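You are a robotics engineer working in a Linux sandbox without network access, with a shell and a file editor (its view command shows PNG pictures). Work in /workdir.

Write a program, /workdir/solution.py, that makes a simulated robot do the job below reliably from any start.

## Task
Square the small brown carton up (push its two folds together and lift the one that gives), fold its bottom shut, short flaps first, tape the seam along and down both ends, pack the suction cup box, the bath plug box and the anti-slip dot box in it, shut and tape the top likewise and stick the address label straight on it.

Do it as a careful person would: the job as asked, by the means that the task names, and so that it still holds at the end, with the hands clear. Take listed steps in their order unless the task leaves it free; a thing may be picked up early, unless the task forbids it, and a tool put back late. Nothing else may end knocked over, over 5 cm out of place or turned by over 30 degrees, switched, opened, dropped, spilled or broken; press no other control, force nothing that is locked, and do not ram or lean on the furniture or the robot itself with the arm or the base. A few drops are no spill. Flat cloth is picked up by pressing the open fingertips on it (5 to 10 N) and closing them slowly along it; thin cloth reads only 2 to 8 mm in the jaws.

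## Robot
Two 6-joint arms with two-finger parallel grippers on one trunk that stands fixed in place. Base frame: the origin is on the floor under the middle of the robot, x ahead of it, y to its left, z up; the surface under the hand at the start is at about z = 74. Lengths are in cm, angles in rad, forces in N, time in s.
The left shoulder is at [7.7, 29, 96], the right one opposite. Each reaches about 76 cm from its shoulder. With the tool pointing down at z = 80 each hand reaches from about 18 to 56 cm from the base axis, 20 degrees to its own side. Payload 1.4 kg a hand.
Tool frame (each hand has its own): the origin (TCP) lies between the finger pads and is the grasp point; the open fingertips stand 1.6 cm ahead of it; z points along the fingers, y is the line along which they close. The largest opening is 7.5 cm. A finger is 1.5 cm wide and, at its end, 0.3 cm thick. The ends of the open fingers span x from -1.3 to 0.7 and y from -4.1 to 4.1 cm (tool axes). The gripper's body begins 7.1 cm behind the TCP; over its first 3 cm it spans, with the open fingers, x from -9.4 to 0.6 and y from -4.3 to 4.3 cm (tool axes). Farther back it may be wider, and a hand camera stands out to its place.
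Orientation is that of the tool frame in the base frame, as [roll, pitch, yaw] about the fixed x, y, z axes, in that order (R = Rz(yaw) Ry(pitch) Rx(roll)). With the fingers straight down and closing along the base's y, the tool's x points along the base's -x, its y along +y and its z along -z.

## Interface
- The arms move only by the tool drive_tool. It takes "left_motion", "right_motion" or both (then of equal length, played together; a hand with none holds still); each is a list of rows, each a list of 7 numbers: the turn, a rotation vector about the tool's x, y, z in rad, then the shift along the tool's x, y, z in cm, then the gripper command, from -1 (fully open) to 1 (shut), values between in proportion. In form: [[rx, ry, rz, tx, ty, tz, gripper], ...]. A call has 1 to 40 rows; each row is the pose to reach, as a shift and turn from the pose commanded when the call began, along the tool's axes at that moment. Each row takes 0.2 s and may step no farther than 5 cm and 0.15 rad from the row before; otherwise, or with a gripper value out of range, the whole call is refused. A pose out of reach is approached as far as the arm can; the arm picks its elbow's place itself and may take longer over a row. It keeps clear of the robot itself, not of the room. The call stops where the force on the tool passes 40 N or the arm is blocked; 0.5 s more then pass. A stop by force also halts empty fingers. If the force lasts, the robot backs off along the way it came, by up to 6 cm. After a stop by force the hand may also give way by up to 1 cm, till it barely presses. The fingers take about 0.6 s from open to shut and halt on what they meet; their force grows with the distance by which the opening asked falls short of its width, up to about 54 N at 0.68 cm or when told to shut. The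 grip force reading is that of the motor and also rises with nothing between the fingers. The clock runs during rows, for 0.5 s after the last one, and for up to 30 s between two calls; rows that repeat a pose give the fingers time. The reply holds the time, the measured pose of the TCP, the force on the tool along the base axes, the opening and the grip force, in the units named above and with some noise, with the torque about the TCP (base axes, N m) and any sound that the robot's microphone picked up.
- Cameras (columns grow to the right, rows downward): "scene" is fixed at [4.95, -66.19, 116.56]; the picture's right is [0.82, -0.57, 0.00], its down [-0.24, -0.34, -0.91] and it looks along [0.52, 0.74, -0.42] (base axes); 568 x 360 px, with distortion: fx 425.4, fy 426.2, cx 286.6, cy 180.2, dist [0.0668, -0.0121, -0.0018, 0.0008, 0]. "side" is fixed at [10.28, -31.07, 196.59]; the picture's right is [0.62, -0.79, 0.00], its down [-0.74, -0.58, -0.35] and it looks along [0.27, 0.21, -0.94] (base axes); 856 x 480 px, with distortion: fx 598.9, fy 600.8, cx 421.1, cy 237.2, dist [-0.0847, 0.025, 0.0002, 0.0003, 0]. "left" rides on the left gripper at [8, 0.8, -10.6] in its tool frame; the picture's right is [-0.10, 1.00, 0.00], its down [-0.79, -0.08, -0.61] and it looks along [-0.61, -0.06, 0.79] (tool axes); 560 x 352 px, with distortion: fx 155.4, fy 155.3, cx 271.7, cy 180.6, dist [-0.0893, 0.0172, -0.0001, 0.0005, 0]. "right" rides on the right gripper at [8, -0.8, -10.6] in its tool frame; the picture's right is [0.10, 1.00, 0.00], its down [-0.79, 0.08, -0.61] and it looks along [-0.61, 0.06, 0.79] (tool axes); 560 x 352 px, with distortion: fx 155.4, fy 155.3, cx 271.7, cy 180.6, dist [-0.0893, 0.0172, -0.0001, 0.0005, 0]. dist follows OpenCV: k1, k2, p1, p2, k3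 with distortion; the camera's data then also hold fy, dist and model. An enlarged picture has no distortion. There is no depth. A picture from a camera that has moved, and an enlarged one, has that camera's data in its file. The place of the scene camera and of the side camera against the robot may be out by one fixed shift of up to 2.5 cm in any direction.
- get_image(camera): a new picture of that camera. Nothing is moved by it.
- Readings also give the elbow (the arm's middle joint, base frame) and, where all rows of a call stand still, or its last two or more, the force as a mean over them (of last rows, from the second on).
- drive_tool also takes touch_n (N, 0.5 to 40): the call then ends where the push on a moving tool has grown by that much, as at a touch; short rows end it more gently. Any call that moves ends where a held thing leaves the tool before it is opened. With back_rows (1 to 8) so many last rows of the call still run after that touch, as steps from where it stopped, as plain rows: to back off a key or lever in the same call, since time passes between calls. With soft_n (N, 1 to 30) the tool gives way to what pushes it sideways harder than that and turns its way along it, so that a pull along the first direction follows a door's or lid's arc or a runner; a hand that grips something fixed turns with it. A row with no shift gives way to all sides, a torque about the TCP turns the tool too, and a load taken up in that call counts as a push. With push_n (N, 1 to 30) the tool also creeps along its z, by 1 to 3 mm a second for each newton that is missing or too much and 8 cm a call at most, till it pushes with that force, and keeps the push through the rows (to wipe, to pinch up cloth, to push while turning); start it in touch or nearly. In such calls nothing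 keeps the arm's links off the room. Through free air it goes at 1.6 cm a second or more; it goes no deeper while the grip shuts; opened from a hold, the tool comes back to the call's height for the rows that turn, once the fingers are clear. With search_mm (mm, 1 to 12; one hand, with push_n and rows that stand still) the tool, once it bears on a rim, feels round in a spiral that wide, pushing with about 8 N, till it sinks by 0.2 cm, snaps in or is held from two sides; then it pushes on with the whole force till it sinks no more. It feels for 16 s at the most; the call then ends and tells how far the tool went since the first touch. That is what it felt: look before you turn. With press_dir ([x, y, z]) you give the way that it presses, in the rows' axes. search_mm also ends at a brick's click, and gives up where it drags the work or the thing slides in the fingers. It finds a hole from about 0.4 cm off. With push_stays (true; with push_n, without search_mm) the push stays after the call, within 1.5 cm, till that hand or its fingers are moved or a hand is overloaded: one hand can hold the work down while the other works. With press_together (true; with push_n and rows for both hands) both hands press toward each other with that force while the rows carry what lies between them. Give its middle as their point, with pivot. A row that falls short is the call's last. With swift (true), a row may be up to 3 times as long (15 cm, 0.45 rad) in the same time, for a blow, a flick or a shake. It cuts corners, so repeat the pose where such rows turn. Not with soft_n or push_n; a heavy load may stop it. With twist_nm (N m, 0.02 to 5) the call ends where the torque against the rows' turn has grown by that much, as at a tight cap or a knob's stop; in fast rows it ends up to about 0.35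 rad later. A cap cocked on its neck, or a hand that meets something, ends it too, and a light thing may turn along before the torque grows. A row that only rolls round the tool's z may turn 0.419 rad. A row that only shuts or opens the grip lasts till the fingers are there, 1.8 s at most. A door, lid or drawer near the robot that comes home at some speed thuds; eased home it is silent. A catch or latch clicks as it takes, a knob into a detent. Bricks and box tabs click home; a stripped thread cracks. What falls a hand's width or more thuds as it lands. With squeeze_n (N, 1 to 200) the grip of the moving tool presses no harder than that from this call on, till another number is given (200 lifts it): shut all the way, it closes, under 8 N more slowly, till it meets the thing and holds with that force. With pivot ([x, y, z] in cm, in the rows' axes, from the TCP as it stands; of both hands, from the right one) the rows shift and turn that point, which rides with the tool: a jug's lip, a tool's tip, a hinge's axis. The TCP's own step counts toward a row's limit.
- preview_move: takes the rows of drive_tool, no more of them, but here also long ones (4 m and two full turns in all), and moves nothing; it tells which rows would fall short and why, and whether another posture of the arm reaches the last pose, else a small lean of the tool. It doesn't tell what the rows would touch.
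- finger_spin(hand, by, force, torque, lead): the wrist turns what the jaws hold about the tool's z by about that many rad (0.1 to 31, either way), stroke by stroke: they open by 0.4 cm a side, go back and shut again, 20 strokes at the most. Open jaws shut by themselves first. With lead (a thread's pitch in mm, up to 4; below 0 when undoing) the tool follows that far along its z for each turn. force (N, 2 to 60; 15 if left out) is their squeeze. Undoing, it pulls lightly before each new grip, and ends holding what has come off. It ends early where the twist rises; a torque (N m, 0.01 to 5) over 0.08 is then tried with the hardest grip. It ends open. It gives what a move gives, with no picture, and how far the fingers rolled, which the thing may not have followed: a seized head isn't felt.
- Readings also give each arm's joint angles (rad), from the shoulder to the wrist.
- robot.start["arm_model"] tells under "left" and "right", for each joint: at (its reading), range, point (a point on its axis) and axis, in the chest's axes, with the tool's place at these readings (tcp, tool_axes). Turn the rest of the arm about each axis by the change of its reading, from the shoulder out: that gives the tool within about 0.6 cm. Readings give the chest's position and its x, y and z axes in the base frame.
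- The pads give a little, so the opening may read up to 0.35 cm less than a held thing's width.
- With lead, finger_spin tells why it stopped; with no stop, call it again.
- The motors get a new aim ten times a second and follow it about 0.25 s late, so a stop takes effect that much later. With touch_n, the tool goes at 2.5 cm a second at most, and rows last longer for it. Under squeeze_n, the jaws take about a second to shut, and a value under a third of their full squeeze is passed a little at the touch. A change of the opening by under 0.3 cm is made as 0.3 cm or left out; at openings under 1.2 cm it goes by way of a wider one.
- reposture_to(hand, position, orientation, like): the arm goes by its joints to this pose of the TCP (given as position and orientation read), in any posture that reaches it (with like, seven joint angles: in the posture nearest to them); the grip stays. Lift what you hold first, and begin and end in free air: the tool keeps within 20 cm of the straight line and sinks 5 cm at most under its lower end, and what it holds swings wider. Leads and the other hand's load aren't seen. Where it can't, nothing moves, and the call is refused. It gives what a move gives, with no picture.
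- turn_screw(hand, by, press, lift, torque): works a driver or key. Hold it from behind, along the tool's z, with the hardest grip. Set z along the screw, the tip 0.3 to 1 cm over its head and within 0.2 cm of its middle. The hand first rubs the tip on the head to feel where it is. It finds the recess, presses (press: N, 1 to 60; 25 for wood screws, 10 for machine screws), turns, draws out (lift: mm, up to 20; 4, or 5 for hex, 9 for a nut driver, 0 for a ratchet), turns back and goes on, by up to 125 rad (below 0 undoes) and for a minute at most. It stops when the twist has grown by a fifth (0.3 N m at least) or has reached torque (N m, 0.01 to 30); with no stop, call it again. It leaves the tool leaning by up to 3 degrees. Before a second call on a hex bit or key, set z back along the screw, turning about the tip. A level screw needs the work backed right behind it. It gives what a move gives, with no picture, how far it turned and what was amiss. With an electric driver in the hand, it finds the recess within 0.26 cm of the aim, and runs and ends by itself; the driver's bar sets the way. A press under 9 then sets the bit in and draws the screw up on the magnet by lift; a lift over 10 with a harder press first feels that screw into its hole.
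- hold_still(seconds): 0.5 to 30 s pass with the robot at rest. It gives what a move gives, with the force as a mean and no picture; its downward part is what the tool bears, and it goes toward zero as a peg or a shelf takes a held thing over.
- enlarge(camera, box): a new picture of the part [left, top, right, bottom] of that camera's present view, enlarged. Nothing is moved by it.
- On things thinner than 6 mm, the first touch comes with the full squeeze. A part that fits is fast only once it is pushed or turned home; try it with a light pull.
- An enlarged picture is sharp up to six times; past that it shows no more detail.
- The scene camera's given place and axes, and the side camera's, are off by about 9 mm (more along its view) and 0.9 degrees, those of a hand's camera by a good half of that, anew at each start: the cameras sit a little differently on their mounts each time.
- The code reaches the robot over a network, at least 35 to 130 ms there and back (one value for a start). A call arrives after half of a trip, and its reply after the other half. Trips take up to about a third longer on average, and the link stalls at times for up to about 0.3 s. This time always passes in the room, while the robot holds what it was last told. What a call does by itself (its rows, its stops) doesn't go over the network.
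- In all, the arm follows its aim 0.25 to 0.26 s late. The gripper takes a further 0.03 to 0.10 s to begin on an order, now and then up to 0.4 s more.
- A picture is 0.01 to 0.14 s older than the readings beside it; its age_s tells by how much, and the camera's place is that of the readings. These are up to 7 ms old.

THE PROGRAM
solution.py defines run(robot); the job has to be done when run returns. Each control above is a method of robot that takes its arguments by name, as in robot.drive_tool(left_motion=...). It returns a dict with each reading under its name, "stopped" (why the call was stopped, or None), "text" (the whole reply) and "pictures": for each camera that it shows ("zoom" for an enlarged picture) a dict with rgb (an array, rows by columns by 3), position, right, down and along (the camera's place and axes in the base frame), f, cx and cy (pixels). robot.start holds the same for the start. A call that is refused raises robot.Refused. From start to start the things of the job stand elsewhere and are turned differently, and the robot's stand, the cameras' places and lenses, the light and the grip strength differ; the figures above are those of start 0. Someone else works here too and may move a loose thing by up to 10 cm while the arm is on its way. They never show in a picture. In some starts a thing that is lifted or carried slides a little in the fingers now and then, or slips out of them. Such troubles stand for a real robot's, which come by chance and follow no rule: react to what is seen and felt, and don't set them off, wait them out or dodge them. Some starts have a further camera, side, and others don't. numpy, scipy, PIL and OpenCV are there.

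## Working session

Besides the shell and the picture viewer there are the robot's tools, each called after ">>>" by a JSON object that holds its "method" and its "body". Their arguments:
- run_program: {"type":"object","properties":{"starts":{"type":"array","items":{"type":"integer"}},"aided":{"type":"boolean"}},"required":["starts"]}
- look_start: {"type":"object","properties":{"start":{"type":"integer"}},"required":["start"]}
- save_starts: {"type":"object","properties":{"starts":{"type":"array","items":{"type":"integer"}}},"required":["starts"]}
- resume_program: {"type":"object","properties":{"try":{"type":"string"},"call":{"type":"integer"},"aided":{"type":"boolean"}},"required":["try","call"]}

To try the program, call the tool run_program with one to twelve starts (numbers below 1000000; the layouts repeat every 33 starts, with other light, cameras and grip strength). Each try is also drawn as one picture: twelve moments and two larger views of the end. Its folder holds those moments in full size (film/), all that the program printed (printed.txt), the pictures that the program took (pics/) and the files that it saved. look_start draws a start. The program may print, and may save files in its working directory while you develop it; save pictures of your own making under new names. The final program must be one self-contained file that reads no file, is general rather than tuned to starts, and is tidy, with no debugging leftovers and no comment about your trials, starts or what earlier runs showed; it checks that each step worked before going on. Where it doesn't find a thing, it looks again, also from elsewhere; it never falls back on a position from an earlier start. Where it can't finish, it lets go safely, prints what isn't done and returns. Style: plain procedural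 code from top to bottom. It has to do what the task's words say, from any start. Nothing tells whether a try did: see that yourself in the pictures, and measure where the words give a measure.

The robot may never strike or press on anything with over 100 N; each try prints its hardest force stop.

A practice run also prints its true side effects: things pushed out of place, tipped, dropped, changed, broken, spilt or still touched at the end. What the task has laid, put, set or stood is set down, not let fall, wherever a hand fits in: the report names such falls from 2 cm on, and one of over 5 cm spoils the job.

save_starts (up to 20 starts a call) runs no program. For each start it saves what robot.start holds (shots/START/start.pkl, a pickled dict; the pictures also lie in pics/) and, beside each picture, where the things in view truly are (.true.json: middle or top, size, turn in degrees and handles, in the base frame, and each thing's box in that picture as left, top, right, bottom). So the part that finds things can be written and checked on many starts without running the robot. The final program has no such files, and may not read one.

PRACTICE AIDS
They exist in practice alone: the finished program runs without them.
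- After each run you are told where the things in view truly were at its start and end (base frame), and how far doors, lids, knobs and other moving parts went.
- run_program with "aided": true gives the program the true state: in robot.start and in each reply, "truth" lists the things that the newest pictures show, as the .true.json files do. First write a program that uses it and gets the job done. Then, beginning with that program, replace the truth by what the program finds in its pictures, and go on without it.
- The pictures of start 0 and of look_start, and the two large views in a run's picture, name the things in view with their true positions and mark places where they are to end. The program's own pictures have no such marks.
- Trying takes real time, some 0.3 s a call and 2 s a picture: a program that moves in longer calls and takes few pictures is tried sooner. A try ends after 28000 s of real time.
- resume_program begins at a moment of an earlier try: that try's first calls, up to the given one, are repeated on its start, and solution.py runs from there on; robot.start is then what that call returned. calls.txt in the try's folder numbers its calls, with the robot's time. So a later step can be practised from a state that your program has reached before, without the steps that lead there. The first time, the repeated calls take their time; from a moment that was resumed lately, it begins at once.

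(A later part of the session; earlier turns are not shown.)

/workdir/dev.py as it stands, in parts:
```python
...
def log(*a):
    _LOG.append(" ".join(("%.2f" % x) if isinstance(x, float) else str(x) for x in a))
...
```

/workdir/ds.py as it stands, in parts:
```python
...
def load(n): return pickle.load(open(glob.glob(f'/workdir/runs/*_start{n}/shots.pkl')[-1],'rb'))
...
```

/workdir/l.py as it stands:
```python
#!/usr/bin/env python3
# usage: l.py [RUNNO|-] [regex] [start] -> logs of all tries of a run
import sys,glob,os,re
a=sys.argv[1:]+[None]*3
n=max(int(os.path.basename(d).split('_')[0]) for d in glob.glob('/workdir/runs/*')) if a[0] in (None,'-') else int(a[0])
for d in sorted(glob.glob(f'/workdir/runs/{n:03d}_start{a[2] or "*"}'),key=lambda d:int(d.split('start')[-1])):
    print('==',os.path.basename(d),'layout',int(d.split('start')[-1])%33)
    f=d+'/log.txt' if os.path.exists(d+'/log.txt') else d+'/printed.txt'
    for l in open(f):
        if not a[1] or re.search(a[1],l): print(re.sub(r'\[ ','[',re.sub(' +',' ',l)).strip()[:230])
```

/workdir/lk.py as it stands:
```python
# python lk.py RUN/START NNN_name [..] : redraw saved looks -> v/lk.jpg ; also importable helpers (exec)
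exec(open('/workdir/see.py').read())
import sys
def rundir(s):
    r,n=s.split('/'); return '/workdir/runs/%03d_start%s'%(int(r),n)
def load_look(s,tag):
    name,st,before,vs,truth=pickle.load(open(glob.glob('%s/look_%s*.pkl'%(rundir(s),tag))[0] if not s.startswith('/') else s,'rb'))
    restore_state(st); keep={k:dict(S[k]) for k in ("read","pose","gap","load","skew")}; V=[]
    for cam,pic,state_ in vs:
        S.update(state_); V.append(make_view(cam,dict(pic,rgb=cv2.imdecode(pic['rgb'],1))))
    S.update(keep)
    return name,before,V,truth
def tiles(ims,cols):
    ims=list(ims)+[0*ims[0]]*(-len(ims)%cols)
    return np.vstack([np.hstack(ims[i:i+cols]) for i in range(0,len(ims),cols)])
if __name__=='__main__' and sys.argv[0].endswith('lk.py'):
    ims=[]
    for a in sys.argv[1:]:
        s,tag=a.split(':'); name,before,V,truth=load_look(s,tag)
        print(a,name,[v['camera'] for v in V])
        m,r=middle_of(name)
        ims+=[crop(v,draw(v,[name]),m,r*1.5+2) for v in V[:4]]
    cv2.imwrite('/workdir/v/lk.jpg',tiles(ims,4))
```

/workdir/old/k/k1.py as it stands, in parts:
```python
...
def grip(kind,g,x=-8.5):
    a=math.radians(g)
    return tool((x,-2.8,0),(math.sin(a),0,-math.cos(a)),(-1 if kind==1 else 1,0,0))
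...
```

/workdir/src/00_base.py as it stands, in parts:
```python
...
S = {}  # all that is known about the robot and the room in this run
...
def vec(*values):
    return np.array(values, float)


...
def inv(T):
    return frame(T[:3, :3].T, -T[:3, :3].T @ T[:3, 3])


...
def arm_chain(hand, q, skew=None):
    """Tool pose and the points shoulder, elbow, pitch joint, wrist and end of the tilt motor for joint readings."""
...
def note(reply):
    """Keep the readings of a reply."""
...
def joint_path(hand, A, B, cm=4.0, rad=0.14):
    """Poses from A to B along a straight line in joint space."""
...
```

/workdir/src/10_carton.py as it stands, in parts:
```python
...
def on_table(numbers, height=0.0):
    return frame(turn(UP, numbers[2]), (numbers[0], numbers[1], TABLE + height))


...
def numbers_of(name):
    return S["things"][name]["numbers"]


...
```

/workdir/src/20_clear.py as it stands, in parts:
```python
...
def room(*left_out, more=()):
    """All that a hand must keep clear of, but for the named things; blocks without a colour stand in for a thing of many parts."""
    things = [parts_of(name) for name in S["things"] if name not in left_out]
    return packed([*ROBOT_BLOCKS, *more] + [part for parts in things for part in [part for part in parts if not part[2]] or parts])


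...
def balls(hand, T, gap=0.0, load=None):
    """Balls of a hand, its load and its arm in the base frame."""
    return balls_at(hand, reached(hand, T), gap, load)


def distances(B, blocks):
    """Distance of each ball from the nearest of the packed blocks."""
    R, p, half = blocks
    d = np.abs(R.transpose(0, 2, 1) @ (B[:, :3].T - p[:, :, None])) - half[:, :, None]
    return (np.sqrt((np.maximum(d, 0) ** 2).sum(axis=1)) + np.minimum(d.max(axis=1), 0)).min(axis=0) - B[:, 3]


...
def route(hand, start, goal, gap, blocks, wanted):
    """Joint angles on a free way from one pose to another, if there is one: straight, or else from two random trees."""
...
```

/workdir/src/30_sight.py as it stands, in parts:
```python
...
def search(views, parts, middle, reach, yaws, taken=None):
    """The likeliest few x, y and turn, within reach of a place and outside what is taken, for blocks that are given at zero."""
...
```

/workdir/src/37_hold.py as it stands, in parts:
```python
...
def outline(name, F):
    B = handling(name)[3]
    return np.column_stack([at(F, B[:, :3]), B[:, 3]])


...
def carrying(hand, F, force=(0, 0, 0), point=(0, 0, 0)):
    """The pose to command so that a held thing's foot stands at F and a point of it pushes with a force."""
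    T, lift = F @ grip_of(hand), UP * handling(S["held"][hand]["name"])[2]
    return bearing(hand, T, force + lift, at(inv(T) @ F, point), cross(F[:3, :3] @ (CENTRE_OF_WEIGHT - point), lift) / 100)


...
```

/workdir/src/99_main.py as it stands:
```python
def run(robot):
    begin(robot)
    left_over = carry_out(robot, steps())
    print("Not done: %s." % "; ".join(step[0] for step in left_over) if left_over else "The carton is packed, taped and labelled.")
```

```bash
cd /workdir && ./l.py 075 . 266 | cut -c1-200 | sed -n '/==== 7/,$p' | grep -v "roll \|see feeder\|see gun\|see carton" | head -50; grep -h -B3 -A3 "held thing left" runs/07[3-5]_start*/log.txt | grep -i "left the tool\|FAILED" | cut -c1-150 | head -60
```

```text
! ==== 7 pack the suction cup box t962 ck s7 call 417
#417 see anti-sl [23.3 54.4] [54.] err [0.2 0.2] [0] s35 n23 d0.47
! shift suction cup box left ease 3.5 bonus -0.4 [24. 35. 117.] [26. 32. 270.]
#427 t984 gripped L p[22.9 36.2 77.4] e[0. -0.2 -0.1] a0.7 F[1 1 0] g5.2
#429 drive_tool stopped in row 9 (left hand): the held thing left the tool; the commanded pose is now the measured one
!! FAILED pack the suction cup box the suction cup box slipped from the fingers
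#440 see suction [29.5 47.9] [149.] err [0.3 0.7] [-13] s67 n39 d0.33
#440 see anti-sl [23.2 54.5] [52.] err [0.1 0.3] [-2] s97 n33 d0.32
#440 see suction [29.5 48. ] [148.] err [0.3 0.8] [-14] s70 n40 d0.33
#442 see suction [29. 47.7] [169.] err [-0.2 0.5] [7] s54 n71 d0.23
#449 see suction [29.7 47.5] [171.] err [0.5 0.3] [9] s36 n55 d0.23
#451 see suction [29.6 48.1] [162.] err [0.4 0.9] [0] s60 n78 d0.16
#456 t1032 gripped L p[29.1 48.1 77.1] e[-0.3 -0.1 -0.2] a0.8 F[-1 0 0] g3.5
!! FAILED pack the suction cup box the fingers missed the suction cup box
#465 see suction [29.6 48.4] [151.] err [0.3 0.9] [-10] s75 n36 d0.34
#465 see anti-sl [23.1 54.6] [54.] err [-0. 0.4] [0] s100 n32 d0.32
#465 see suction [29.6 48.4] [151.] err [0.3 0.9] [-10] s72 n36 d0.34
#467 see suction [29.1 48.3] [166.] err [-0.2 0.8] [5] s49 n71 d0.29
#474 see suction [30. 48.1] [161.] err [0.7 0.6] [0] s46 n50 d0.22
#477 t1062 gripped L p[29.6 48.4 77.1] e[-0.2 0.2 -0.2] a0.6 F[0 -1 1] g3.5
!! FAILED pack the suction cup box the fingers missed the suction cup box
#486 see suction [29.8 48.7] [151.] err [0.3 0.8] [-10] s75 n36 d0.33
#486 see anti-sl [23.1 54.5] [54.] err [0. 0.3] [0] s100 n31 d0.32
#486 see suction [29.7 48.7] [151.] err [0.2 0.8] [-10] s75 n36 d0.33
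#496 see suction [29.5 49.3] [161.] err [0. 1.4] [0] s57 n46 d0.22
#500 t1099 gripped L p[29.9 49.1 77.4] e[-0.2 -0. -0.1] a0.8 F[0 0 1] g3.5
!! FAILED pack the suction cup box the fingers missed the suction cup box
#509 see suction [29.9 49.7] [160.] err [0.2 1.1] [-1] s80 n35 d0.31
#509 see anti-sl [23. 54.6] [54.] err [-0.1 0.4] [0] s97 n31 d0.32
#509 see suction [29.9 49.7] [160.] err [0.2 1.1] [-1] s77 n35 d0.31
#511 see suction [29.9 49.2] [148.] err [0.2 0.6] [-13] s46 n63 d0.27
#518 see suction [29.4 49.4] [150.] err [-0.3 0.8] [-11] s50 n44 d0.22
#522 t1137 gripped L p[29.9 49.4 77.3] e[-0.1 -0. -0.2] a0.4 F[0 -1 0] g3.5
!! FAILED pack the suction cup box the fingers missed the suction cup box
#531 see suction [30.1 49.8] [150.] err [0.4 1. ] [-1] s77 n35 d0.32
#531 see anti-sl [23.2 54.5] [52.] err [0.1 0.3] [-2] s100 n32 d0.32
#531 see suction [30.1 49.8] [150.] err [0.4 1. ] [-1] s77 n35 d0.32
#540 see suction [29.5 50.2] [151.] err [-0.2 1.4] [0] s56 n45 d0.22
#544 t1174 gripped L p[30.1 50.2 77.5] e[0.1 0. 0.1] a0.6 F[0 -1 0] g3.5
!! FAILED pack the suction cup box the fingers missed the suction cup box
! LEFT ['pack the suction cup box']
real time 2847 s, calls 553, sim 1186 s
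   #152 drive_tool stopped in row 8 (right hand): the held thing left the tool; the commanded pose is now the measured one
   #543 drive_tool stopped in row 9 (right hand): the held thing left the tool; the commanded pose is now the measured one
   #107 drive_tool stopped in row 8 (right hand): the held thing left the tool; the commanded pose is now the measured one
   #108 drive_tool stopped in row 1 (right hand): the held thing left the tool; the commanded pose is now the measured one
   #135 drive_tool stopped in row 5 (right hand): the held thing left the tool; the commanded pose is now the measured one
   #89 drive_tool stopped in row 8 (right hand): the held thing left the tool; the commanded pose is now the measured one
   #90 drive_tool stopped in row 1 (right hand): the held thing left the tool; the commanded pose is now the measured one
   #117 drive_tool stopped in row 5 (right hand): the held thing left the tool; the commanded pose is now the measured one
   #117 drive_tool stopped in row 4 (right hand): the held thing left the tool; the commanded pose is now the measured one
   #365 drive_tool stopped in row 2 (left hand): the held thing left the tool; the commanded pose is now the measured one
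!! FAILED pack the anti-slip dot box the anti-slip dot box slipped from the fingers
   #79 drive_tool stopped in row 8 (right hand): the held thing left the tool; the commanded pose is now the measured one
   #80 drive_tool stopped in row 1 (left hand): the held thing left the tool; the commanded pose is now the measured one
   #105 drive_tool stopped in row 4 (left hand): the held thing left the tool; the commanded pose is now the measured one
   #462 drive_tool stopped in row 9 (right hand): the held thing left the tool; the commanded pose is now the measured one
   #92 drive_tool stopped in row 8 (right hand): the held thing left the tool; the commanded pose is now the measured one
   #93 drive_tool stopped in row 1 (right hand): the held thing left the tool; the commanded pose is now the measured one
   #120 drive_tool stopped in row 5 (right hand): the held thing left the tool; the commanded pose is now the measured one
   #426 drive_tool stopped in row 10 (right hand): the held thing left the tool; the commanded pose is now the measured one
   #462 drive_tool stopped in row 9 (right hand): the held thing left the tool; the commanded pose is now the measured one
   #165 drive_tool stopped in row 7 (left hand): the held thing left the tool; the commanded pose is now the measured one
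   #436 drive_tool stopped in row 9 (right hand): the held thing left the tool; the commanded pose is now the measured one
   #120 drive_tool stopped in row 8 (right hand): the held thing left the tool; the commanded pose is now the measured one
   #121 drive_tool stopped in row 1 (right hand): the held thing left the tool; the commanded pose is now the measured one
   #131 drive_tool stopped in row 6 (right hand): the held thing left the tool; the commanded pose is now the measured one
   #487 drive_tool stopped in row 8 (right hand): the held thing left the tool; the commanded pose is now the measured one
   #111 drive_tool stopped in row 1 (right hand): the held thing left the tool; the commanded pose is now the measured one
   #206 drive_tool stopped in row 4 (left hand): the held thing left the tool; the commanded pose is now the measured one
!! FAILED turn the carton over the bath plug box slipped from the fingers
   #453 drive_tool stopped in row 10 (right hand): the held thing left the tool; the commanded pose is now the measured one
   #230 drive_tool stopped in row 8 (left hand): the held thing left the tool; the commanded pose is now the measured one
   #402 drive_tool stopped in row 10 (right hand): the held thing left the tool; the commanded pose is now the measured one
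   #106 drive_tool stopped in row 8 (right hand): the held thing left the tool; the commanded pose is now the measured one
   #107 drive_tool stopped in row 1 (right hand): the held thing left the tool; the commanded pose is now the measured one
   #134 drive_tool stopped in row 4 (right hand): the held thing left the tool; the commanded pose is now the measured one
   #97 drive_tool stopped in row 8 (left hand): the held thing left the tool; the commanded pose is now the measured one
   #123 drive_tool stopped in row 5 (right hand): the held thing left the tool; the commanded pose is now the measured one
   #415 drive_tool stopped in row 10 (right hand): the held thing left the tool; the commanded pose is now the measured one
   #119 drive_tool stopped in row 8 (left hand): the held thing left the tool; the commanded pose is now the measured one
   #120 drive_tool stopped in row 1 (left hand): the held thing left the tool; the commanded pose is now the measured one
   #430 drive_tool stopped in row 8 (right hand): the held thing left the tool; the commanded pose is now the measured one
   #112 drive_tool stopped in row 8 (left hand): the held thing left the tool; the commanded pose is now the measured one
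   #113 drive_tool stopped in row 1 (left hand): the held thing left the tool; the commanded pose is now the measured one
   #36 drive_tool stopped in row 3 (left hand): the held thing left the tool; the commanded pose is now the measured one
!! FAILED square the carton up the bath plug box slipped from the fingers
   #354 drive_tool stopped in row 4 (left hand): the held thing left the tool; the commanded pose is now the measured one
   #429 drive_tool stopped in row 9 (left hand): the held thing left the tool; the commanded pose is now the measured one
!! FAILED pack the suction cup box the suction cup box slipped from the fingers
   #433 drive_tool stopped in row 8 (right hand): the held thing left the tool; the commanded pose is now the measured one
   #241 drive_tool stopped in row 3 (right hand): the held thing left the tool; the commanded pose is now the measured one
!! FAILED pack the bath plug box the bath plug box slipped from the fingers
   #423 drive_tool stopped in row 7 (right hand): the held thing left the tool; the commanded pose is now the measured one
   #194 drive_tool stopped in row 9 (right hand): the held thing left the tool; the commanded pose is now the measured one
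   #111 drive_tool stopped in row 4 (right hand): the held thing left the tool; the commanded pose is now the measured one
   #384 drive_tool stopped in row 8 (right hand): the held thing left the tool; the commanded pose is now the measured one
   #108 drive_tool stopped in row 8 (left hand): the held thing left the tool; the commanded pose is now the measured one
   #109 drive_tool stopped in row 1 (left hand): the held thing left the tool; the commanded pose is now the measured one
   #363 drive_tool stopped in row 1 (left hand): the held thing left the tool; the commanded pose is now the measured one
!! FAILED pack the anti-slip dot box the anti-slip dot box slipped from the fingers
   #80 drive_tool stopped in row 8 (right hand): the held thing left the tool; the commanded pose is now the measured one
```

```bash
cd /workdir && cat > k54.py <<'E'
import re,glob,pickle,numpy as np,sys
np.set_printoptions(precision=1,suppress=True,linewidth=200)
for f in sorted(glob.glob('runs/%s_start*/log.txt'%sys.argv[1])):
    L=open(f).read().split('\n')
    for i,l in enumerate(L):
        if 'slipped from' in l and 'FAILED' in l:
            m=[re.search(r'#(\d+) drive_tool stopped',x) for x in L[i-3:i]]; m=[x for x in m if x]
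            print(f[5:17],l[10:90])
            if not m: continue
            n=int(m[-1][1]); R=pickle.load(open(f.replace('log.txt','rec.pkl'),'rb')); name=re.search(r'the ((?:\S+ ){1,3}(?:box|gun))? ?slipped',l)
            hand=re.search(r'\((\w+) hand',m[-1].string)[1]
            for k,nm,kw,r,aim in R:
                if n-3<=k<=n+1 and nm=='drive_tool':
                    t=[(t['name'][:5],t['centre']) for t in r.get('truth',[]) if t['name'] in l[20:] and 'box' in t['name']]
                    print('   ',k,r['time'],r[hand+'_position'],r[hand+'_finger_gap'],r[hand+'_grip_force'],r[hand+'_ft_force'],(r['stopped'] or '')[:18],t,re.findall('heard.*',r['text']))
E
python k54.py '07[0-5]'; sed -n 110,208p src/20_clear.py
```

```text
070_start146 tape the bottom the gun slipped from the fingers
    201 411.0 [45.75, -62.83, 78.85] 6.12 0.1 [-1.6, 1.2, 1.2]  [] []
    202 413.2 [45.88, -62.9, 78.91] 2.17 50.7 [-1.9, 1.2, 1.4]  [] []
    203 414.6 [46.31, -62.86, 83.31] 2.2 0.2 [1.4, -0.4, -1.5]  [] []
    204 415.7 [47.36, -63.58, 84.73] 0.0 34.5 [-0.3, 0.1, 1.4] stopped in row 1 ( [] []
    205 417.3 [47.38, -63.56, 84.74] 7.49 0.1 [-0.1, 0.3, -0.6]  [] []
070_start146 tape the bottom the gun slipped from the fingers
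    284 576.4 [46.14, -65.51, 78.06] 6.08 0.2 [-0.2, -0.6, 1.3]  [] []
    285 578.6 [46.13, -65.74, 78.03] 2.17 51.0 [-0.3, 1.8, 2.5]  [] []
    286 580.0 [46.27, -65.47, 82.13] 2.51 5.7 [-2.0, 0.4, -4.4]  [] []
    287 580.7 [46.91, -65.36, 83.69] 0.0 39.5 [-0.9, 0.6, -1.3] stopped in row 1 ( [] []
    288 582.5 [46.83, -65.24, 83.51] 7.49 0.0 [-0.7, 0.8, -0.7]  [] []
070_start148 pack the suction cup box the suction cup box slipped from the fingers
    231 448.0 [52.02, 37.49, 77.01] 7.51 0.0 [-3.3, -0.4, 1.1]  [('sucti', [52.0, 37.4, 75.8])] []
    232 451.4 [52.39, 37.51, 77.0] 5.1 12.5 [-1.4, -0.5, 1.0]  [('sucti', [52.1, 37.7, 75.8])] []
    233 452.5 [52.37, 37.44, 80.68] 5.1 12.5 [3.6, 0.5, -2.0]  [('sucti', [52.0, 37.6, 79.4])] []
    234 454.6 [55.65, 36.89, 95.19] 3.02 0.1 [0.6, 0.6, -1.2] stopped in row 4 ( [('sucti', [55.5, 37.4, 75.8])] []
    235 459.3 [55.63, 36.98, 95.17] 0.06 0.1 [0.8, 0.5, -0.2]  [('sucti', [55.5, 37.4, 75.8])] []
070_start148 pack the suction cup box the suction cup box slipped from the fingers
070_start149 pack the anti-slip dot box the anti-slip dot box slipped from the fingers
    367 672.8 [36.02, 26.54, 76.31] 7.51 0.0 [-0.6, -0.6, 1.0]  [('anti-', [36.4, 26.7, 75.3])] []
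    368 673.7 [36.43, 26.48, 76.47] 7.51 0.0 [-2.3, 0.1, 1.0]  [('anti-', [36.4, 26.7, 75.3])] []
    369 677.5 [36.52, 26.44, 76.48] 4.44 12.6 [-0.6, 0.3, 0.5]  [('anti-', [36.4, 26.7, 75.3])] []
    370 680.6 [36.47, 26.24, 80.72] 1.22 0.0 [-1.5, 0.8, 0.3] stopped in row 3 ( [('anti-', [36.4, 26.6, 75.3])] []
    371 682.0 [36.48, 26.3, 80.72] 0.07 0.0 [0.0, 0.3, 0.2] stopped in row 1 ( [('anti-', [36.4, 26.6, 75.3])] []
071_start183 square the carton up the bath plug box slipped from the fingers
    29 65.6 [47.45, 18.05, 76.53] 7.5 0.0 [-1.6, 0.1, 0.2]  [('bath ', [47.2, 17.9, 75.5])] []
    30 68.8 [47.7, 18.04, 76.56] 5.4 12.8 [0.4, -0.2, 0.1]  [('bath ', [47.4, 17.6, 75.5])] []
    31 70.2 [47.35, 18.36, 80.41] 5.29 0.1 [2.2, -1.1, -1.0]  [('bath ', [47.1, 17.9, 75.5])] []
    32 72.4 [49.07, 14.24, 84.12] 2.58 0.1 [2.0, -0.9, 0.0] stopped in row 2 ( [('bath ', [47.1, 17.9, 75.5])] []
    33 76.7 [49.02, 14.14, 84.12] 0.0 13.1 [-0.1, 0.6, -0.5]  [('bath ', [47.1, 17.9, 75.5])] []
071_start183 tape the bottom the gun slipped from the fingers
    172 351.0 [49.75, -49.88, 80.23] 2.18 55.7 [-0.3, 0.7, -6.2]  [] []
    175 355.2 [54.88, -45.92, 87.3] 0.0 38.4 [0.5, 0.1, 0.3] stopped in row 6 ( [] []
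    176 356.8 [54.88, -45.93, 87.31] 7.5 0.1 [0.0, 0.3, 0.7]  [] []
073_start220 pack the anti-slip dot box the anti-slip dot box slipped from the fingers
    362 646.8 [52.48, 26.66, 76.51] 7.5 0.3 [-6.2, 1.6, 0.0]  [('anti-', [52.3, 26.5, 75.3])] []
    363 650.8 [52.7, 26.62, 76.46] 4.4 13.9 [1.3, -0.2, 1.6]  [('anti-', [52.7, 26.7, 75.3])] []
    364 651.9 [52.28, 26.58, 80.06] 4.47 0.2 [-0.6, -0.9, -2.1]  [('anti-', [52.4, 26.6, 77.7])] []
    365 653.9 [52.56, 26.59, 80.57] 1.23 0.1 [0.6, -0.6, -0.3] stopped in row 2 ( [('anti-', [52.4, 26.6, 75.3])] []
    366 655.0 [52.47, 26.46, 80.87] 0.07 0.2 [2.3, -0.5, -0.7]  [('anti-', [52.4, 26.6, 75.3])] []
073_start229 turn the carton over the bath plug box slipped from the fingers
    203 394.8 [58.66, 11.36, 77.1] 7.51 0.1 [2.3, -1.1, 0.0]  [('bath ', [58.7, 11.9, 75.5])] []
    204 397.5 [58.53, 11.55, 76.77] 5.92 9.3 [-3.0, 2.2, 0.7]  [('bath ', [58.6, 11.9, 75.5])] []
    205 398.8 [58.74, 11.71, 80.33] 5.92 9.4 [5.7, -3.8, -2.0]  [('bath ', [58.6, 11.9, 78.9])] []
    206 400.9 [58.92, 25.96, 80.63] 4.25 0.1 [-1.5, 0.1, 0.0] stopped in row 4 ( [('bath ', [59.5, 23.3, 75.5])] []
    207 401.8 [58.94, 25.99, 80.68] 2.74 0.0 [-0.4, 0.0, -1.1]  [('bath ', [59.5, 23.3, 75.5])] []
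075_start266 square the carton up the bath plug box slipped from the fingers
    33 91.8 [35.37, 35.02, 76.65] 7.5 0.0 [-1.0, -0.4, 0.6]  [('bath ', [35.6, 35.3, 75.5])] []
    34 92.5 [35.46, 35.29, 76.81] 7.5 0.1 [-1.9, -0.1, 0.4]  [('bath ', [35.6, 35.3, 75.5])] []
    35 95.5 [35.64, 35.35, 76.87] 5.58 10.0 [-0.4, 0.0, 0.1]  [('bath ', [35.5, 35.2, 75.5])] []
    36 97.4 [35.69, 35.12, 80.96] 4.22 0.1 [-1.5, 0.1, -1.8] stopped in row 3 ( [('bath ', [35.4, 35.1, 75.5])] []
    37 103.0 [35.72, 35.17, 80.95] 0.03 0.1 [0.4, 0.2, 0.6]  [('bath ', [35.4, 35.1, 75.5])] []
075_start266 pack the suction cup box the suction cup box slipped from the fingers
    426 981.0 [22.62, 36.19, 77.47] 7.47 0.0 [-1.7, 0.4, -1.7]  [('sucti', [23.5, 34.5, 75.8])] []
    427 984.4 [22.76, 36.0, 77.5] 5.15 9.7 [0.7, 0.6, -0.2]  [('sucti', [23.4, 34.5, 75.8])] []
    428 985.6 [22.96, 35.92, 81.43] 5.12 10.1 [-0.1, 1.3, -1.7]  [('sucti', [23.7, 34.4, 79.7])] []
    429 988.7 [27.82, 39.98, 85.61] 2.91 0.0 [0.1, -1.2, -0.4] stopped in row 9 ( [('sucti', [29.2, 47.2, 76.6])] []
    430 991.5 [27.84, 39.94, 85.61] 0.0 7.5 [0.5, 0.6, 0.0]  [('sucti', [29.2, 47.2, 76.6])] []
075_start276 pack the bath plug box the bath plug box slipped from the fingers
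    238 477.6 [39.53, 11.83, 76.0] 7.45 0.0 [-1.9, -2.5, 2.1]  [('bath ', [39.6, 11.5, 75.5])] []
    239 478.3 [39.55, 11.64, 76.36] 7.45 0.0 [-1.8, -1.8, -0.4]  [('bath ', [39.6, 11.5, 75.5])] []
    240 481.5 [39.69, 11.8, 76.68] 5.4 12.6 [0.7, -0.1, -0.5]  [('bath ', [39.6, 11.6, 75.5])] []
    241 484.2 [39.76, 12.01, 80.62] 3.23 0.0 [-1.6, -3.3, -0.6] stopped in row 3 ( [('bath ', [39.7, 11.6, 75.5])] []
    242 485.8 [39.73, 12.05, 80.65] 7.49 0.2 [0.7, -0.6, 0.0]  [('bath ', [39.7, 11.6, 75.5])] []
075_start282 pack the anti-slip dot box the anti-slip dot box slipped from the fingers
    360 651.4 [31.81, 41.53, 76.7] 7.5 0.0 [-2.7, 0.2, 0.2]  [('anti-', [31.8, 41.8, 75.3])] []
    361 655.2 [31.9, 41.47, 76.73] 4.42 11.6 [-0.8, 0.6, 0.6]  [('anti-', [31.8, 41.8, 75.3])] []
    362 656.6 [32.08, 41.52, 80.88] 4.16 0.0 [2.6, 1.2, -0.5]  [('anti-', [31.9, 41.8, 75.3])] []
    363 658.4 [32.09, 41.54, 81.0] 1.21 0.0 [1.7, 0.5, -0.4] stopped in row 1 ( [('anti-', [31.9, 41.8, 75.3])] []
    364 662.6 [32.09, 41.5, 81.0] 0.04 0.1 [0.8, 0.2, -0.8]  [('anti-', [31.9, 41.8, 75.3])] []
075_start284 pack the anti-slip dot box the anti-slip dot box slipped from the fingers
    332 727.5 [57.76, 26.01, 76.65] 7.49 0.1 [-3.6, -0.6, -0.3]  [('anti-', [57.6, 26.1, 75.3])] []
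    333 731.3 [57.85, 26.06, 76.96] 4.43 12.2 [1.1, -0.6, 1.7]  [('anti-', [57.6, 26.2, 75.3])] []
    334 732.5 [57.58, 25.87, 80.42] 4.48 0.0 [1.6, -0.4, -0.6]  [('anti-', [57.4, 26.2, 75.3])] []
    335 733.7 [57.77, 25.9, 80.61] 2.72 0.0 [-4.3, -0.1, -0.7] stopped in row 1 ( [('anti-', [57.4, 26.2, 75.3])] []
    336 735.0 [57.87, 25.82, 81.38] 0.04 0.0 [-4.8, 1.2, -1.3]  [('anti-', [57.4, 26.2, 75.3])] []
075_start292 pack the suction cup box the suction cup box slipped from the fingers
    334 642.2 [37.43, 19.94, 76.86] 7.46 0.0 [-2.6, -2.9, 3.4]  [('sucti', [37.7, 20.0, 75.8])] []
    335 643.0 [37.43, 19.94, 76.87] 7.47 0.5 [-0.7, 0.0, 5.5]  [('sucti', [37.7, 20.0, 75.8])] []
    336 646.2 [37.52, 19.89, 76.8] 5.69 10.4 [0.6, 0.4, 1.9]  [('sucti', [37.8, 20.3, 75.8])] []
    337 647.9 [37.45, 19.68, 80.35] 5.27 11.3 [-0.2, -0.7, -0.9] stopped in row 3 ( [('sucti', [37.8, 20.3, 77.6])] []
    338 652.5 [40.74, 17.32, 112.75] 5.27 11.5 [0.1, 0.6, -2.2]  [('sucti', [41.2, 19.3, 110.9])] []
    marks = [(B, spare_room(B, blocks, partner)) for B in (balls_at(hand, q, gap, load) for q in ends)]
    count = int(np.abs((b - a) * vec(50, 50, 40, 25, 20, 12)).sum() / 2.0) + 1
    for i in sorted(range(1, count + 1), key=lambda i: -(i & -i)):
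        B = balls_at(hand, a + (b - a) * i / count, gap, load)
        need = np.min([had - 0.3 + wanted / 20 * np.linalg.norm(B[:, :3] - M[:, :3], axis=1) for M, had in marks], axis=0)
        if (spare_room(B, blocks, partner) < np.minimum(need, wanted)).any():
            return False
    return True


def within_limits(q, spare=0.02):
    return np.clip(q, JOINT_LOW + spare, JOINT_HIGH - spare)


def route(hand, start, goal, gap, blocks, wanted):
    """Joint angles on a free way from one pose to another, if there is one: straight, or else from two random trees."""
    ends = [within_limits(reached(hand, T)) for T in (start, goal)]
    if free_way(hand, *ends, ends, gap, blocks, wanted):
        return ends
    dice = np.random.default_rng(0)
    trees = [[(q, None)] for q in ends]
    low, high = within_limits(vec(-1.6, -0.6, 0.6, -9, -1.3, -9), 0.08), within_limits(vec(1.6, 1.5, 2.7, 9, 1.3, 9), 0.08)
    for step in range(1200):
        tree, facing = trees[step % 2], trees[1 - step % 2]
        aim = dice.uniform(low, high) if step % 3 == 0 else np.clip(tree[dice.integers(len(tree))][0] + dice.normal(0, 0.3, 6), low, high)
        node = min(tree, key=lambda n: np.abs(n[0] - aim).sum())
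        q = node[0] + (aim - node[0]) * min(1.0, dice.uniform(0.1, 0.5) / (np.abs(aim - node[0]).max() + 1e-9))
        if not free_way(hand, node[0], q, ends, gap, blocks, wanted):
            continue
        tree.append((q, node))
        meeting = min(facing, key=lambda n: np.abs(n[0] - q).sum())
        if free_way(hand, q, meeting[0], ends, gap, blocks, wanted):
            halves = [[], []]
            for half, node in zip(halves, (tree[-1], meeting)):
                while node:
                    half.append(node[0])
                    node = node[1]
            way = halves[step % 2][::-1] + halves[1 - step % 2]
            kept = [0]
            while kept[-1] < len(way) - 1:
                i = kept[-1]
                kept.append(next(j for j in range(len(way) - 1, i, -1) if j == i + 1 or free_way(hand, way[i], way[j], ends, gap, blocks, wanted)))
            return [way[i] for i in kept]
    return None


def withdraw(robot, hand):
    """Take a hand a short way off from what it is near, with its fingers as they are."""
    blocks, partner, gap = room(), standing(other(hand)), S["gap"][hand]
    start = within_limits(reached(hand, S["pose"][hand]))
    steps = np.random.default_rng(0).normal(0, 1, (1000, 6)) * np.linspace(0, 0.3, 1000)[:, None] * vec(0.5, 0.7, 1, 1, 0.6, 0.3)

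    def worth(q):
        B = balls_at(hand, q, gap, S["load"].get(hand))
        return min(3.0, spare_room(B, blocks, partner).min()) + B[0, 2] / 20 - np.abs((q - start) * vec(3, 2, 1.5, 1, 1.5, 1)).sum() / 2

    goal = next((q for q in sorted(within_limits(start + steps), key=worth, reverse=True) if free_way(hand, start, q, [start], gap, blocks, 1.5)), start)
    relaxed = S["aim"][hand] if hand in S["held"] else S["pose"][hand]
    drive(robot, {hand: line(S["aim"][hand], relaxed) + joint_path(hand, relaxed, arm_chain(hand, goal)[0], 2.0, 0.1)})


def travel(robot, hand, goal, grip=None):
    """Take a hand to a pose through free air."""
    gap = S["gap"][hand] if grip is None else max(S["gap"][hand], (1 - grip) * 3.75)
    for wanted in (2.5, 0.8, 0.7):
        if wanted < 0.8:
            withdraw(robot, hand)
        way = route(hand, S["aim"][hand], goal, gap, room(), wanted)
        if way:
            poses = [S["aim"][hand]] + [arm_chain(hand, q)[0] for q in way[1:]]
            renew_command(robot, hand)
            reply = drive(robot, {hand: [T for A, B in zip(poses, poses[1:]) for T in joint_path(hand, A, B)]}, None if grip is None else {hand: grip})
            if apart(S["aim"][hand], poses[-1])[0] < 3.5:
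                return
            if reply["stopped"]:
                raise Failed("the %s hand was stopped on its way" % hand)
    raise Failed("the %s hand finds no free way" % hand)


def park(robot, hand, keep_from):
    """Take a hand out of the way of some balls."""
    side, blocks, load = np.sign(ARM_BASE[hand][1]), room(), S["load"].get(hand)
    poses = [tool((x, side * y, z), -UP, (-1, 0, 0)) for z in (99, 104) for y in (33, 27, 40) for x in (30, 25, 20)]
    poses = [T for T in poses if slack(hand, T) > 0.1]
    travel(robot, hand, max(poses, key=lambda T: min(3.0, distances(balls(hand, T, 7.5, load), blocks).min()) + min(15, between(balls(hand, T, 7.5, load), keep_from)) / 5))


def make_way(robot, hand, *poses):
    """Park the other hand if it stands near where this one is to go."""
    B = np.vstack([balls(hand, T, 7.5, S["load"].get(hand)) for T in poses])
    if between(B, standing(other(hand))) < 9:
        park(robot, other(hand), B)


def travel_both(robot, goals, grips):
    order = sorted(HANDS, key=lambda hand: -between(balls(hand, goals[hand], 7.5), standing(other(hand))))
    make_way(robot, order[0], goals[order[0]])
    for hand in order:
        travel(robot, hand, goals[hand], grips[hand])
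```

```bash
cd /workdir && export OMP_NUM_THREADS=1 && ls runs/075_start266/look_42*; grep -h gripped runs/07[3-5]_start*/log.txt | sed 's/.* g//' | sort | uniq -c | tr '\n' ' '; cat > k55.py <<'E'
exec(open('/workdir/lk.py').read().split("if __name")[0])
name,before,V,truth=load_look('75/266','423_suct')
rec=pickle.load(open(rundir('75/266')+'/rec.pkl','rb'))
note(rec[426][3]); hand='left'; name='suction cup box'
F=on_table(numbers_of(name)); grip=inv(F)@S['pose'][hand]; print(grip.round(2))
S["held"][hand] = dict(S["things"].pop(name), name=name, grip=grip); S["load"][hand] = outline(name, inv(grip))
S['aim']=rec[428][4]
goal=carrying(hand,on_table(vec(26,32,270),4))
way=route(hand,S['aim'][hand],goal,5.2,room(),2.5) or route(hand,S['aim'][hand],goal,5.2,room(),.8)
poses = [S["aim"][hand]] + [arm_chain(hand, q)[0] for q in way[1:]]
print(len(way),{k:numbers_of(k)[:3].round() for k in S['things']})
for T in [T for A, B in zip(poses, poses[1:]) for T in joint_path(hand, A, B)]:
    B=balls(hand,T,5.2,S['load'][hand]); Fo=T@inv(grip)
    print(T[:3,3].round(1),Fo[:3,3].round(1),round(math.degrees(math.acos(Fo[2,2]))),distances(outline(name,Fo),room('table')).min().round(1))
E
python k55.py
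```

```text
runs/075_start266/look_423_suct.pkl
      1 0.0       1 0.3       1 0.5       1 0.6     114 2.2       1 2.8       1 3.1       5 3.5       1 3.6       1 3.7      40 4.4       7 4.5       1 4.8       1 4.9      62 5.1       1 5.2      62 5.4       2 5.5       2 5.6       1 5.7       1 5.8       5 5.9 [[ 1.   -0.   -0.    1.67]
 [-0.   -1.    0.01 -0.01]
 [-0.   -0.01 -1.    3.43]
 [ 0.    0.    0.    1.  ]]
5 {'carton': array([42., 20., 13.]), 'leaflet': array([76., 31., 39.]), 'table': array([62., 22., 38.]), 'walls': array([62., 22., 38.]), 'paper': array([102., -15.,  39.]), 'feeder': array([44., 46., 60.]), 'anti-slip dot box': array([23., 54., 54.]), 'roll': array([37., 72., 43.]), 'other roll': array([50., 68., 35.]), 'gun': array([58., -8., 76.])}
[22.9 37.9 81.6] [23.3 36.6 78.1] 6 2.8
[22.9 39.6 81.8] [22.8 38.5 78.1] 13 2.8
[23.1 39.5 81.9] [23.4 38.4 78.2] 10 2.9
[23.4 39.4 82. ] [24.  38.4 78.3] 8 3.1
[23.7 39.3 82.1] [24.6 38.3 78.5] 6 3.4
[24.1 39.1 82.2] [25.3 38.2 78.7] 4 3.8
[24.6 38.8 82.3] [26.  38.1 78.9] 3 4.3
[25.1 38.6 82.5] [26.8 38.1 79.1] 4 4.9
[25.7 38.4 82.7] [27.6 38.  79.4] 6 5.6
[26.3 38.2 82.9] [28.4 38.  79.7] 8 6.0
[27.  38.  83.2] [29.2 37.9 80.1] 10 6.1
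[27.8 37.8 83.6] [30.1 37.9 80.6] 12 5.5
[28.6 37.6 84. ] [31.  38.  81.1] 14 4.9
[29.5 37.5 84.4] [32.  38.  81.6] 17 4.4
[30.4 37.4 85. ] [32.9 38.1 82.2] 19 4.0
[31.3 37.3 85.6] [33.9 38.3 82.9] 21 3.8
[32.2 37.4 86.3] [34.8 38.5 83.7] 24 3.9
[33.2 37.4 87.1] [35.8 38.7 84.5] 26 4.1
[34.2 37.5 87.9] [36.7 38.9 85.4] 29 4.4
[35.1 37.7 88.8] [37.6 39.2 86.4] 31 4.2
[33.9 37.6 87.4] [36.1 39.2 84.7] 27 4.1
[32.7 37.4 86. ] [34.5 39.2 83.2] 22 3.6
[31.4 37.3 84.8] [32.8 39.2 81.8] 18 4.1
[30.  37.2 83.6] [31.1 39.2 80.5] 15 5.3
[28.6 37.1 82.5] [29.3 39.2 79.4] 12 5.7
[27.1 37.1 81.5] [27.4 39.3 78.4] 10 6.4
[26.8 33.6 81.4] [27.  35.5 78.1] 5 3.7
[26.  30.3 81.5] [26. 32. 78.] 0 3.1
```

```bash
cd /workdir && export OMP_NUM_THREADS=1 && grep -B2 "gripped.* g\(5.[6789]\|4.[89]\)" runs/07[3-5]_start*/log.txt | cut -c6-150 | grep -v "^$"; cat exp/all.py b.py
```

```text
073_start209/log.txt-! ==== 7 pack the suction cup box t796 ck s7 call 417
073_start209/log.txt-! shift suction cup box left spare 0.2 bonus -2.0 [ 65.  -1. -29.] [ 38. -28. 300.]
073_start209/log.txt:#428 t818 gripped L p[64.7 -1.  76.5] e[-0.  -0.1 -0. ] a0.4 F[-1  0  2] g5.8
073_start228/log.txt-#264 see bath pl [55.9 26.2] [60.] err [ 0.1 -0.2] [0] s36 n28 d0.37
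073_start228/log.txt-#266 see bath pl [55.8 26.4] [64.] err [0. 0.] [4] s63 n43 d0.21
073_start228/log.txt:#273 t528 gripped L p[56.2 27.1 76.4] e[ 0.2 -0.2  0.5] a0.7 F[-2  0  1] g5.9
073_start229/log.txt-#194 see bath pl [58.8 11.6] [72.] err [ 0.1 -0.3] [-1] s37 n41 d0.24
073_start229/log.txt-! shift bath plug box left spare 1.2 bonus -1.2 [59. 12. 72.] [59. 26. 90.]
073_start229/log.txt:#204 t398 gripped L p[58.6 12.  76.5] e[-0.   0.2 -0. ] a0.3 F[-3  2  1] g5.9
073_start229/log.txt-! shift bath plug box left spare 1.2 bonus -1.2 [60. 23. 84.] [ 41.   8. 330.]
073_start229/log.txt-#259 see bath pl [59.7 23.3] [86.] err [0.2 0. ] [0] s74 n23 d0.22
073_start229/log.txt:#268 t522 gripped L p[59.6 23.2 76.5] e[ 0.1 -0.1  0. ] a0.3 F[1 0 0] g5.9
073_start229/log.txt-! ==== 8 pack the anti-slip dot box t657 ck s8 call 364
073_start229/log.txt-! shift anti-slip dot box right spare 0.5 bonus -2.0 [47. 23. 91.] [ 35. -40. 300.]
073_start229/log.txt:#375 t674 gripped R p[47.  23.6 76.9] e[0.6 0.4 2. ] a2.4 F[-1 -2  2] g4.8
074_start245/log.txt-#213 see bath pl [59.9  6.2] [105.] err [2.8 2.3] [-15] s100 n4 d0.77
074_start245/log.txt-! shift bath plug box left ease 3.6 bonus -2.1 [ 57.   4. 120.] [ 65.  20. 150.] 
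074_start245/log.txt:#223 t401 gripped L p[56.4  5.5 76.5] e[ 0.2 -0.   0.2] a0.5 F[-1  2  2] g5.9
075_start266/log.txt-! shift bath plug box left ease 4.2 bonus 0.0 [ 36.  35. 141.] [ 29.  47. 240.] 
075_start266/log.txt-#31 see bath pl [35.7 35.4] [138.] err [0.1 0.1] [-4] s80 n61 d0.22
075_start266/log.txt:#35 t96 gripped L p[35.8 35.5 76.9] e[ 0.  -0.1 -0.1] a0.5 F[0 0 0] g5.6
075_start271/log.txt-! ==== 8 pack the anti-slip dot box t631 ck s8 call 341
075_start271/log.txt-! shift anti-slip dot box left ease 2.8 bonus -1.5 [ 41.  26. 123.] [ 32. -25.   0.] 
075_start271/log.txt:#351 t646 gripped L p[41.2 26.2 76.3] e[ 0.1 -0.1  0.5] a0.5 F[-1  0  2] g4.9
075_start292/log.txt-#221 see bath pl [49.5  8.9] [80.] err [-0.  -0.1] [0] s58 n26 d0.31
075_start292/log.txt-! shift bath plug box left ease 2.9 bonus -1.8 [50.  9. 80.] [ 59.  26. 120.] 
075_start292/log.txt:#232 t468 gripped L p[49.3  8.8 76.5] e[ 0.  -0.1  0.3] a0.6 F[-1  1  1] g5.9
075_start292/log.txt-! shift suction cup box right ease 4.0 bonus -1.8 [  38.   20. -182.] [ 38. -52.  60.] 
075_start292/log.txt-#331 see suction [36.9 20.7] [-176.] err [-0.8  0.7] [4] s60 n50 d0.29
075_start292/log.txt:#336 t646 gripped R p[37.  20.7 77.3] e[0.  0.1 0.8] a0.6 F[1 0 2] g5.7
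075_start293/log.txt-   #52 drive_tool head pan, tilt: [-0.084, 1.082]
075_start293/log.txt-   #53 drive_tool head pan, tilt: [-0.084, 1.082]
075_start293/log.txt:#53 t197 gripped R p[50.8  1.  76.1] e[-0.  -0.1  0. ] a0.4 F[ 0 -1  0] g5.6
def experiment(robot):
    if not RESUME and not DRY and int(robot.start["pictures"]["scene"]["rgb"].sum()) % 2:
        robot.start = dict(robot.start, pictures={k: v for k, v in robot.start["pictures"].items() if k != "side"}); log("! NO SIDE")
    left = carry_out(robot, steps()[S.get("step", 0):])
    log("! LEFT", [s[0] for s in left][:1])
#!/usr/bin/env python3
# usage: b.py exp/NAME.py [RUNNO:CHECKPOINT]  -> builds solution.py for a dev run
import sys,glob,pickle
src="".join(open(f).read()+"\n\n" for f in sorted(glob.glob('/workdir/src/*.py')) if not f.endswith('99_main.py'))
res='RESUME = None\n'; info=dict(start=0,dir=None)
if len(sys.argv)>2:
    r,c=sys.argv[2].split(':'); r,*s=r.split('/'); d=glob.glob(f'/workdir/runs/{int(r):03d}_start{s[0] if s else "*"}')[0]
    b=open(f'{d}/ck_{c}.pkl','rb').read(); res=f'RESUME = {b!r}\n'
    info=dict(start=int(d.split('start')[-1]),dir=d,call=pickle.loads(b)[0])
    print('resume try',d.split('/')[-1],'call',pickle.loads(b)[0])
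code=src+open('/workdir/dev.py').read()+res+open(sys.argv[1]).read()
compile(code,'solution.py','exec')
open('/workdir/solution.py','w').write(code)
pickle.dump(info,open('/workdir/v/last_build.pkl','wb'))
```

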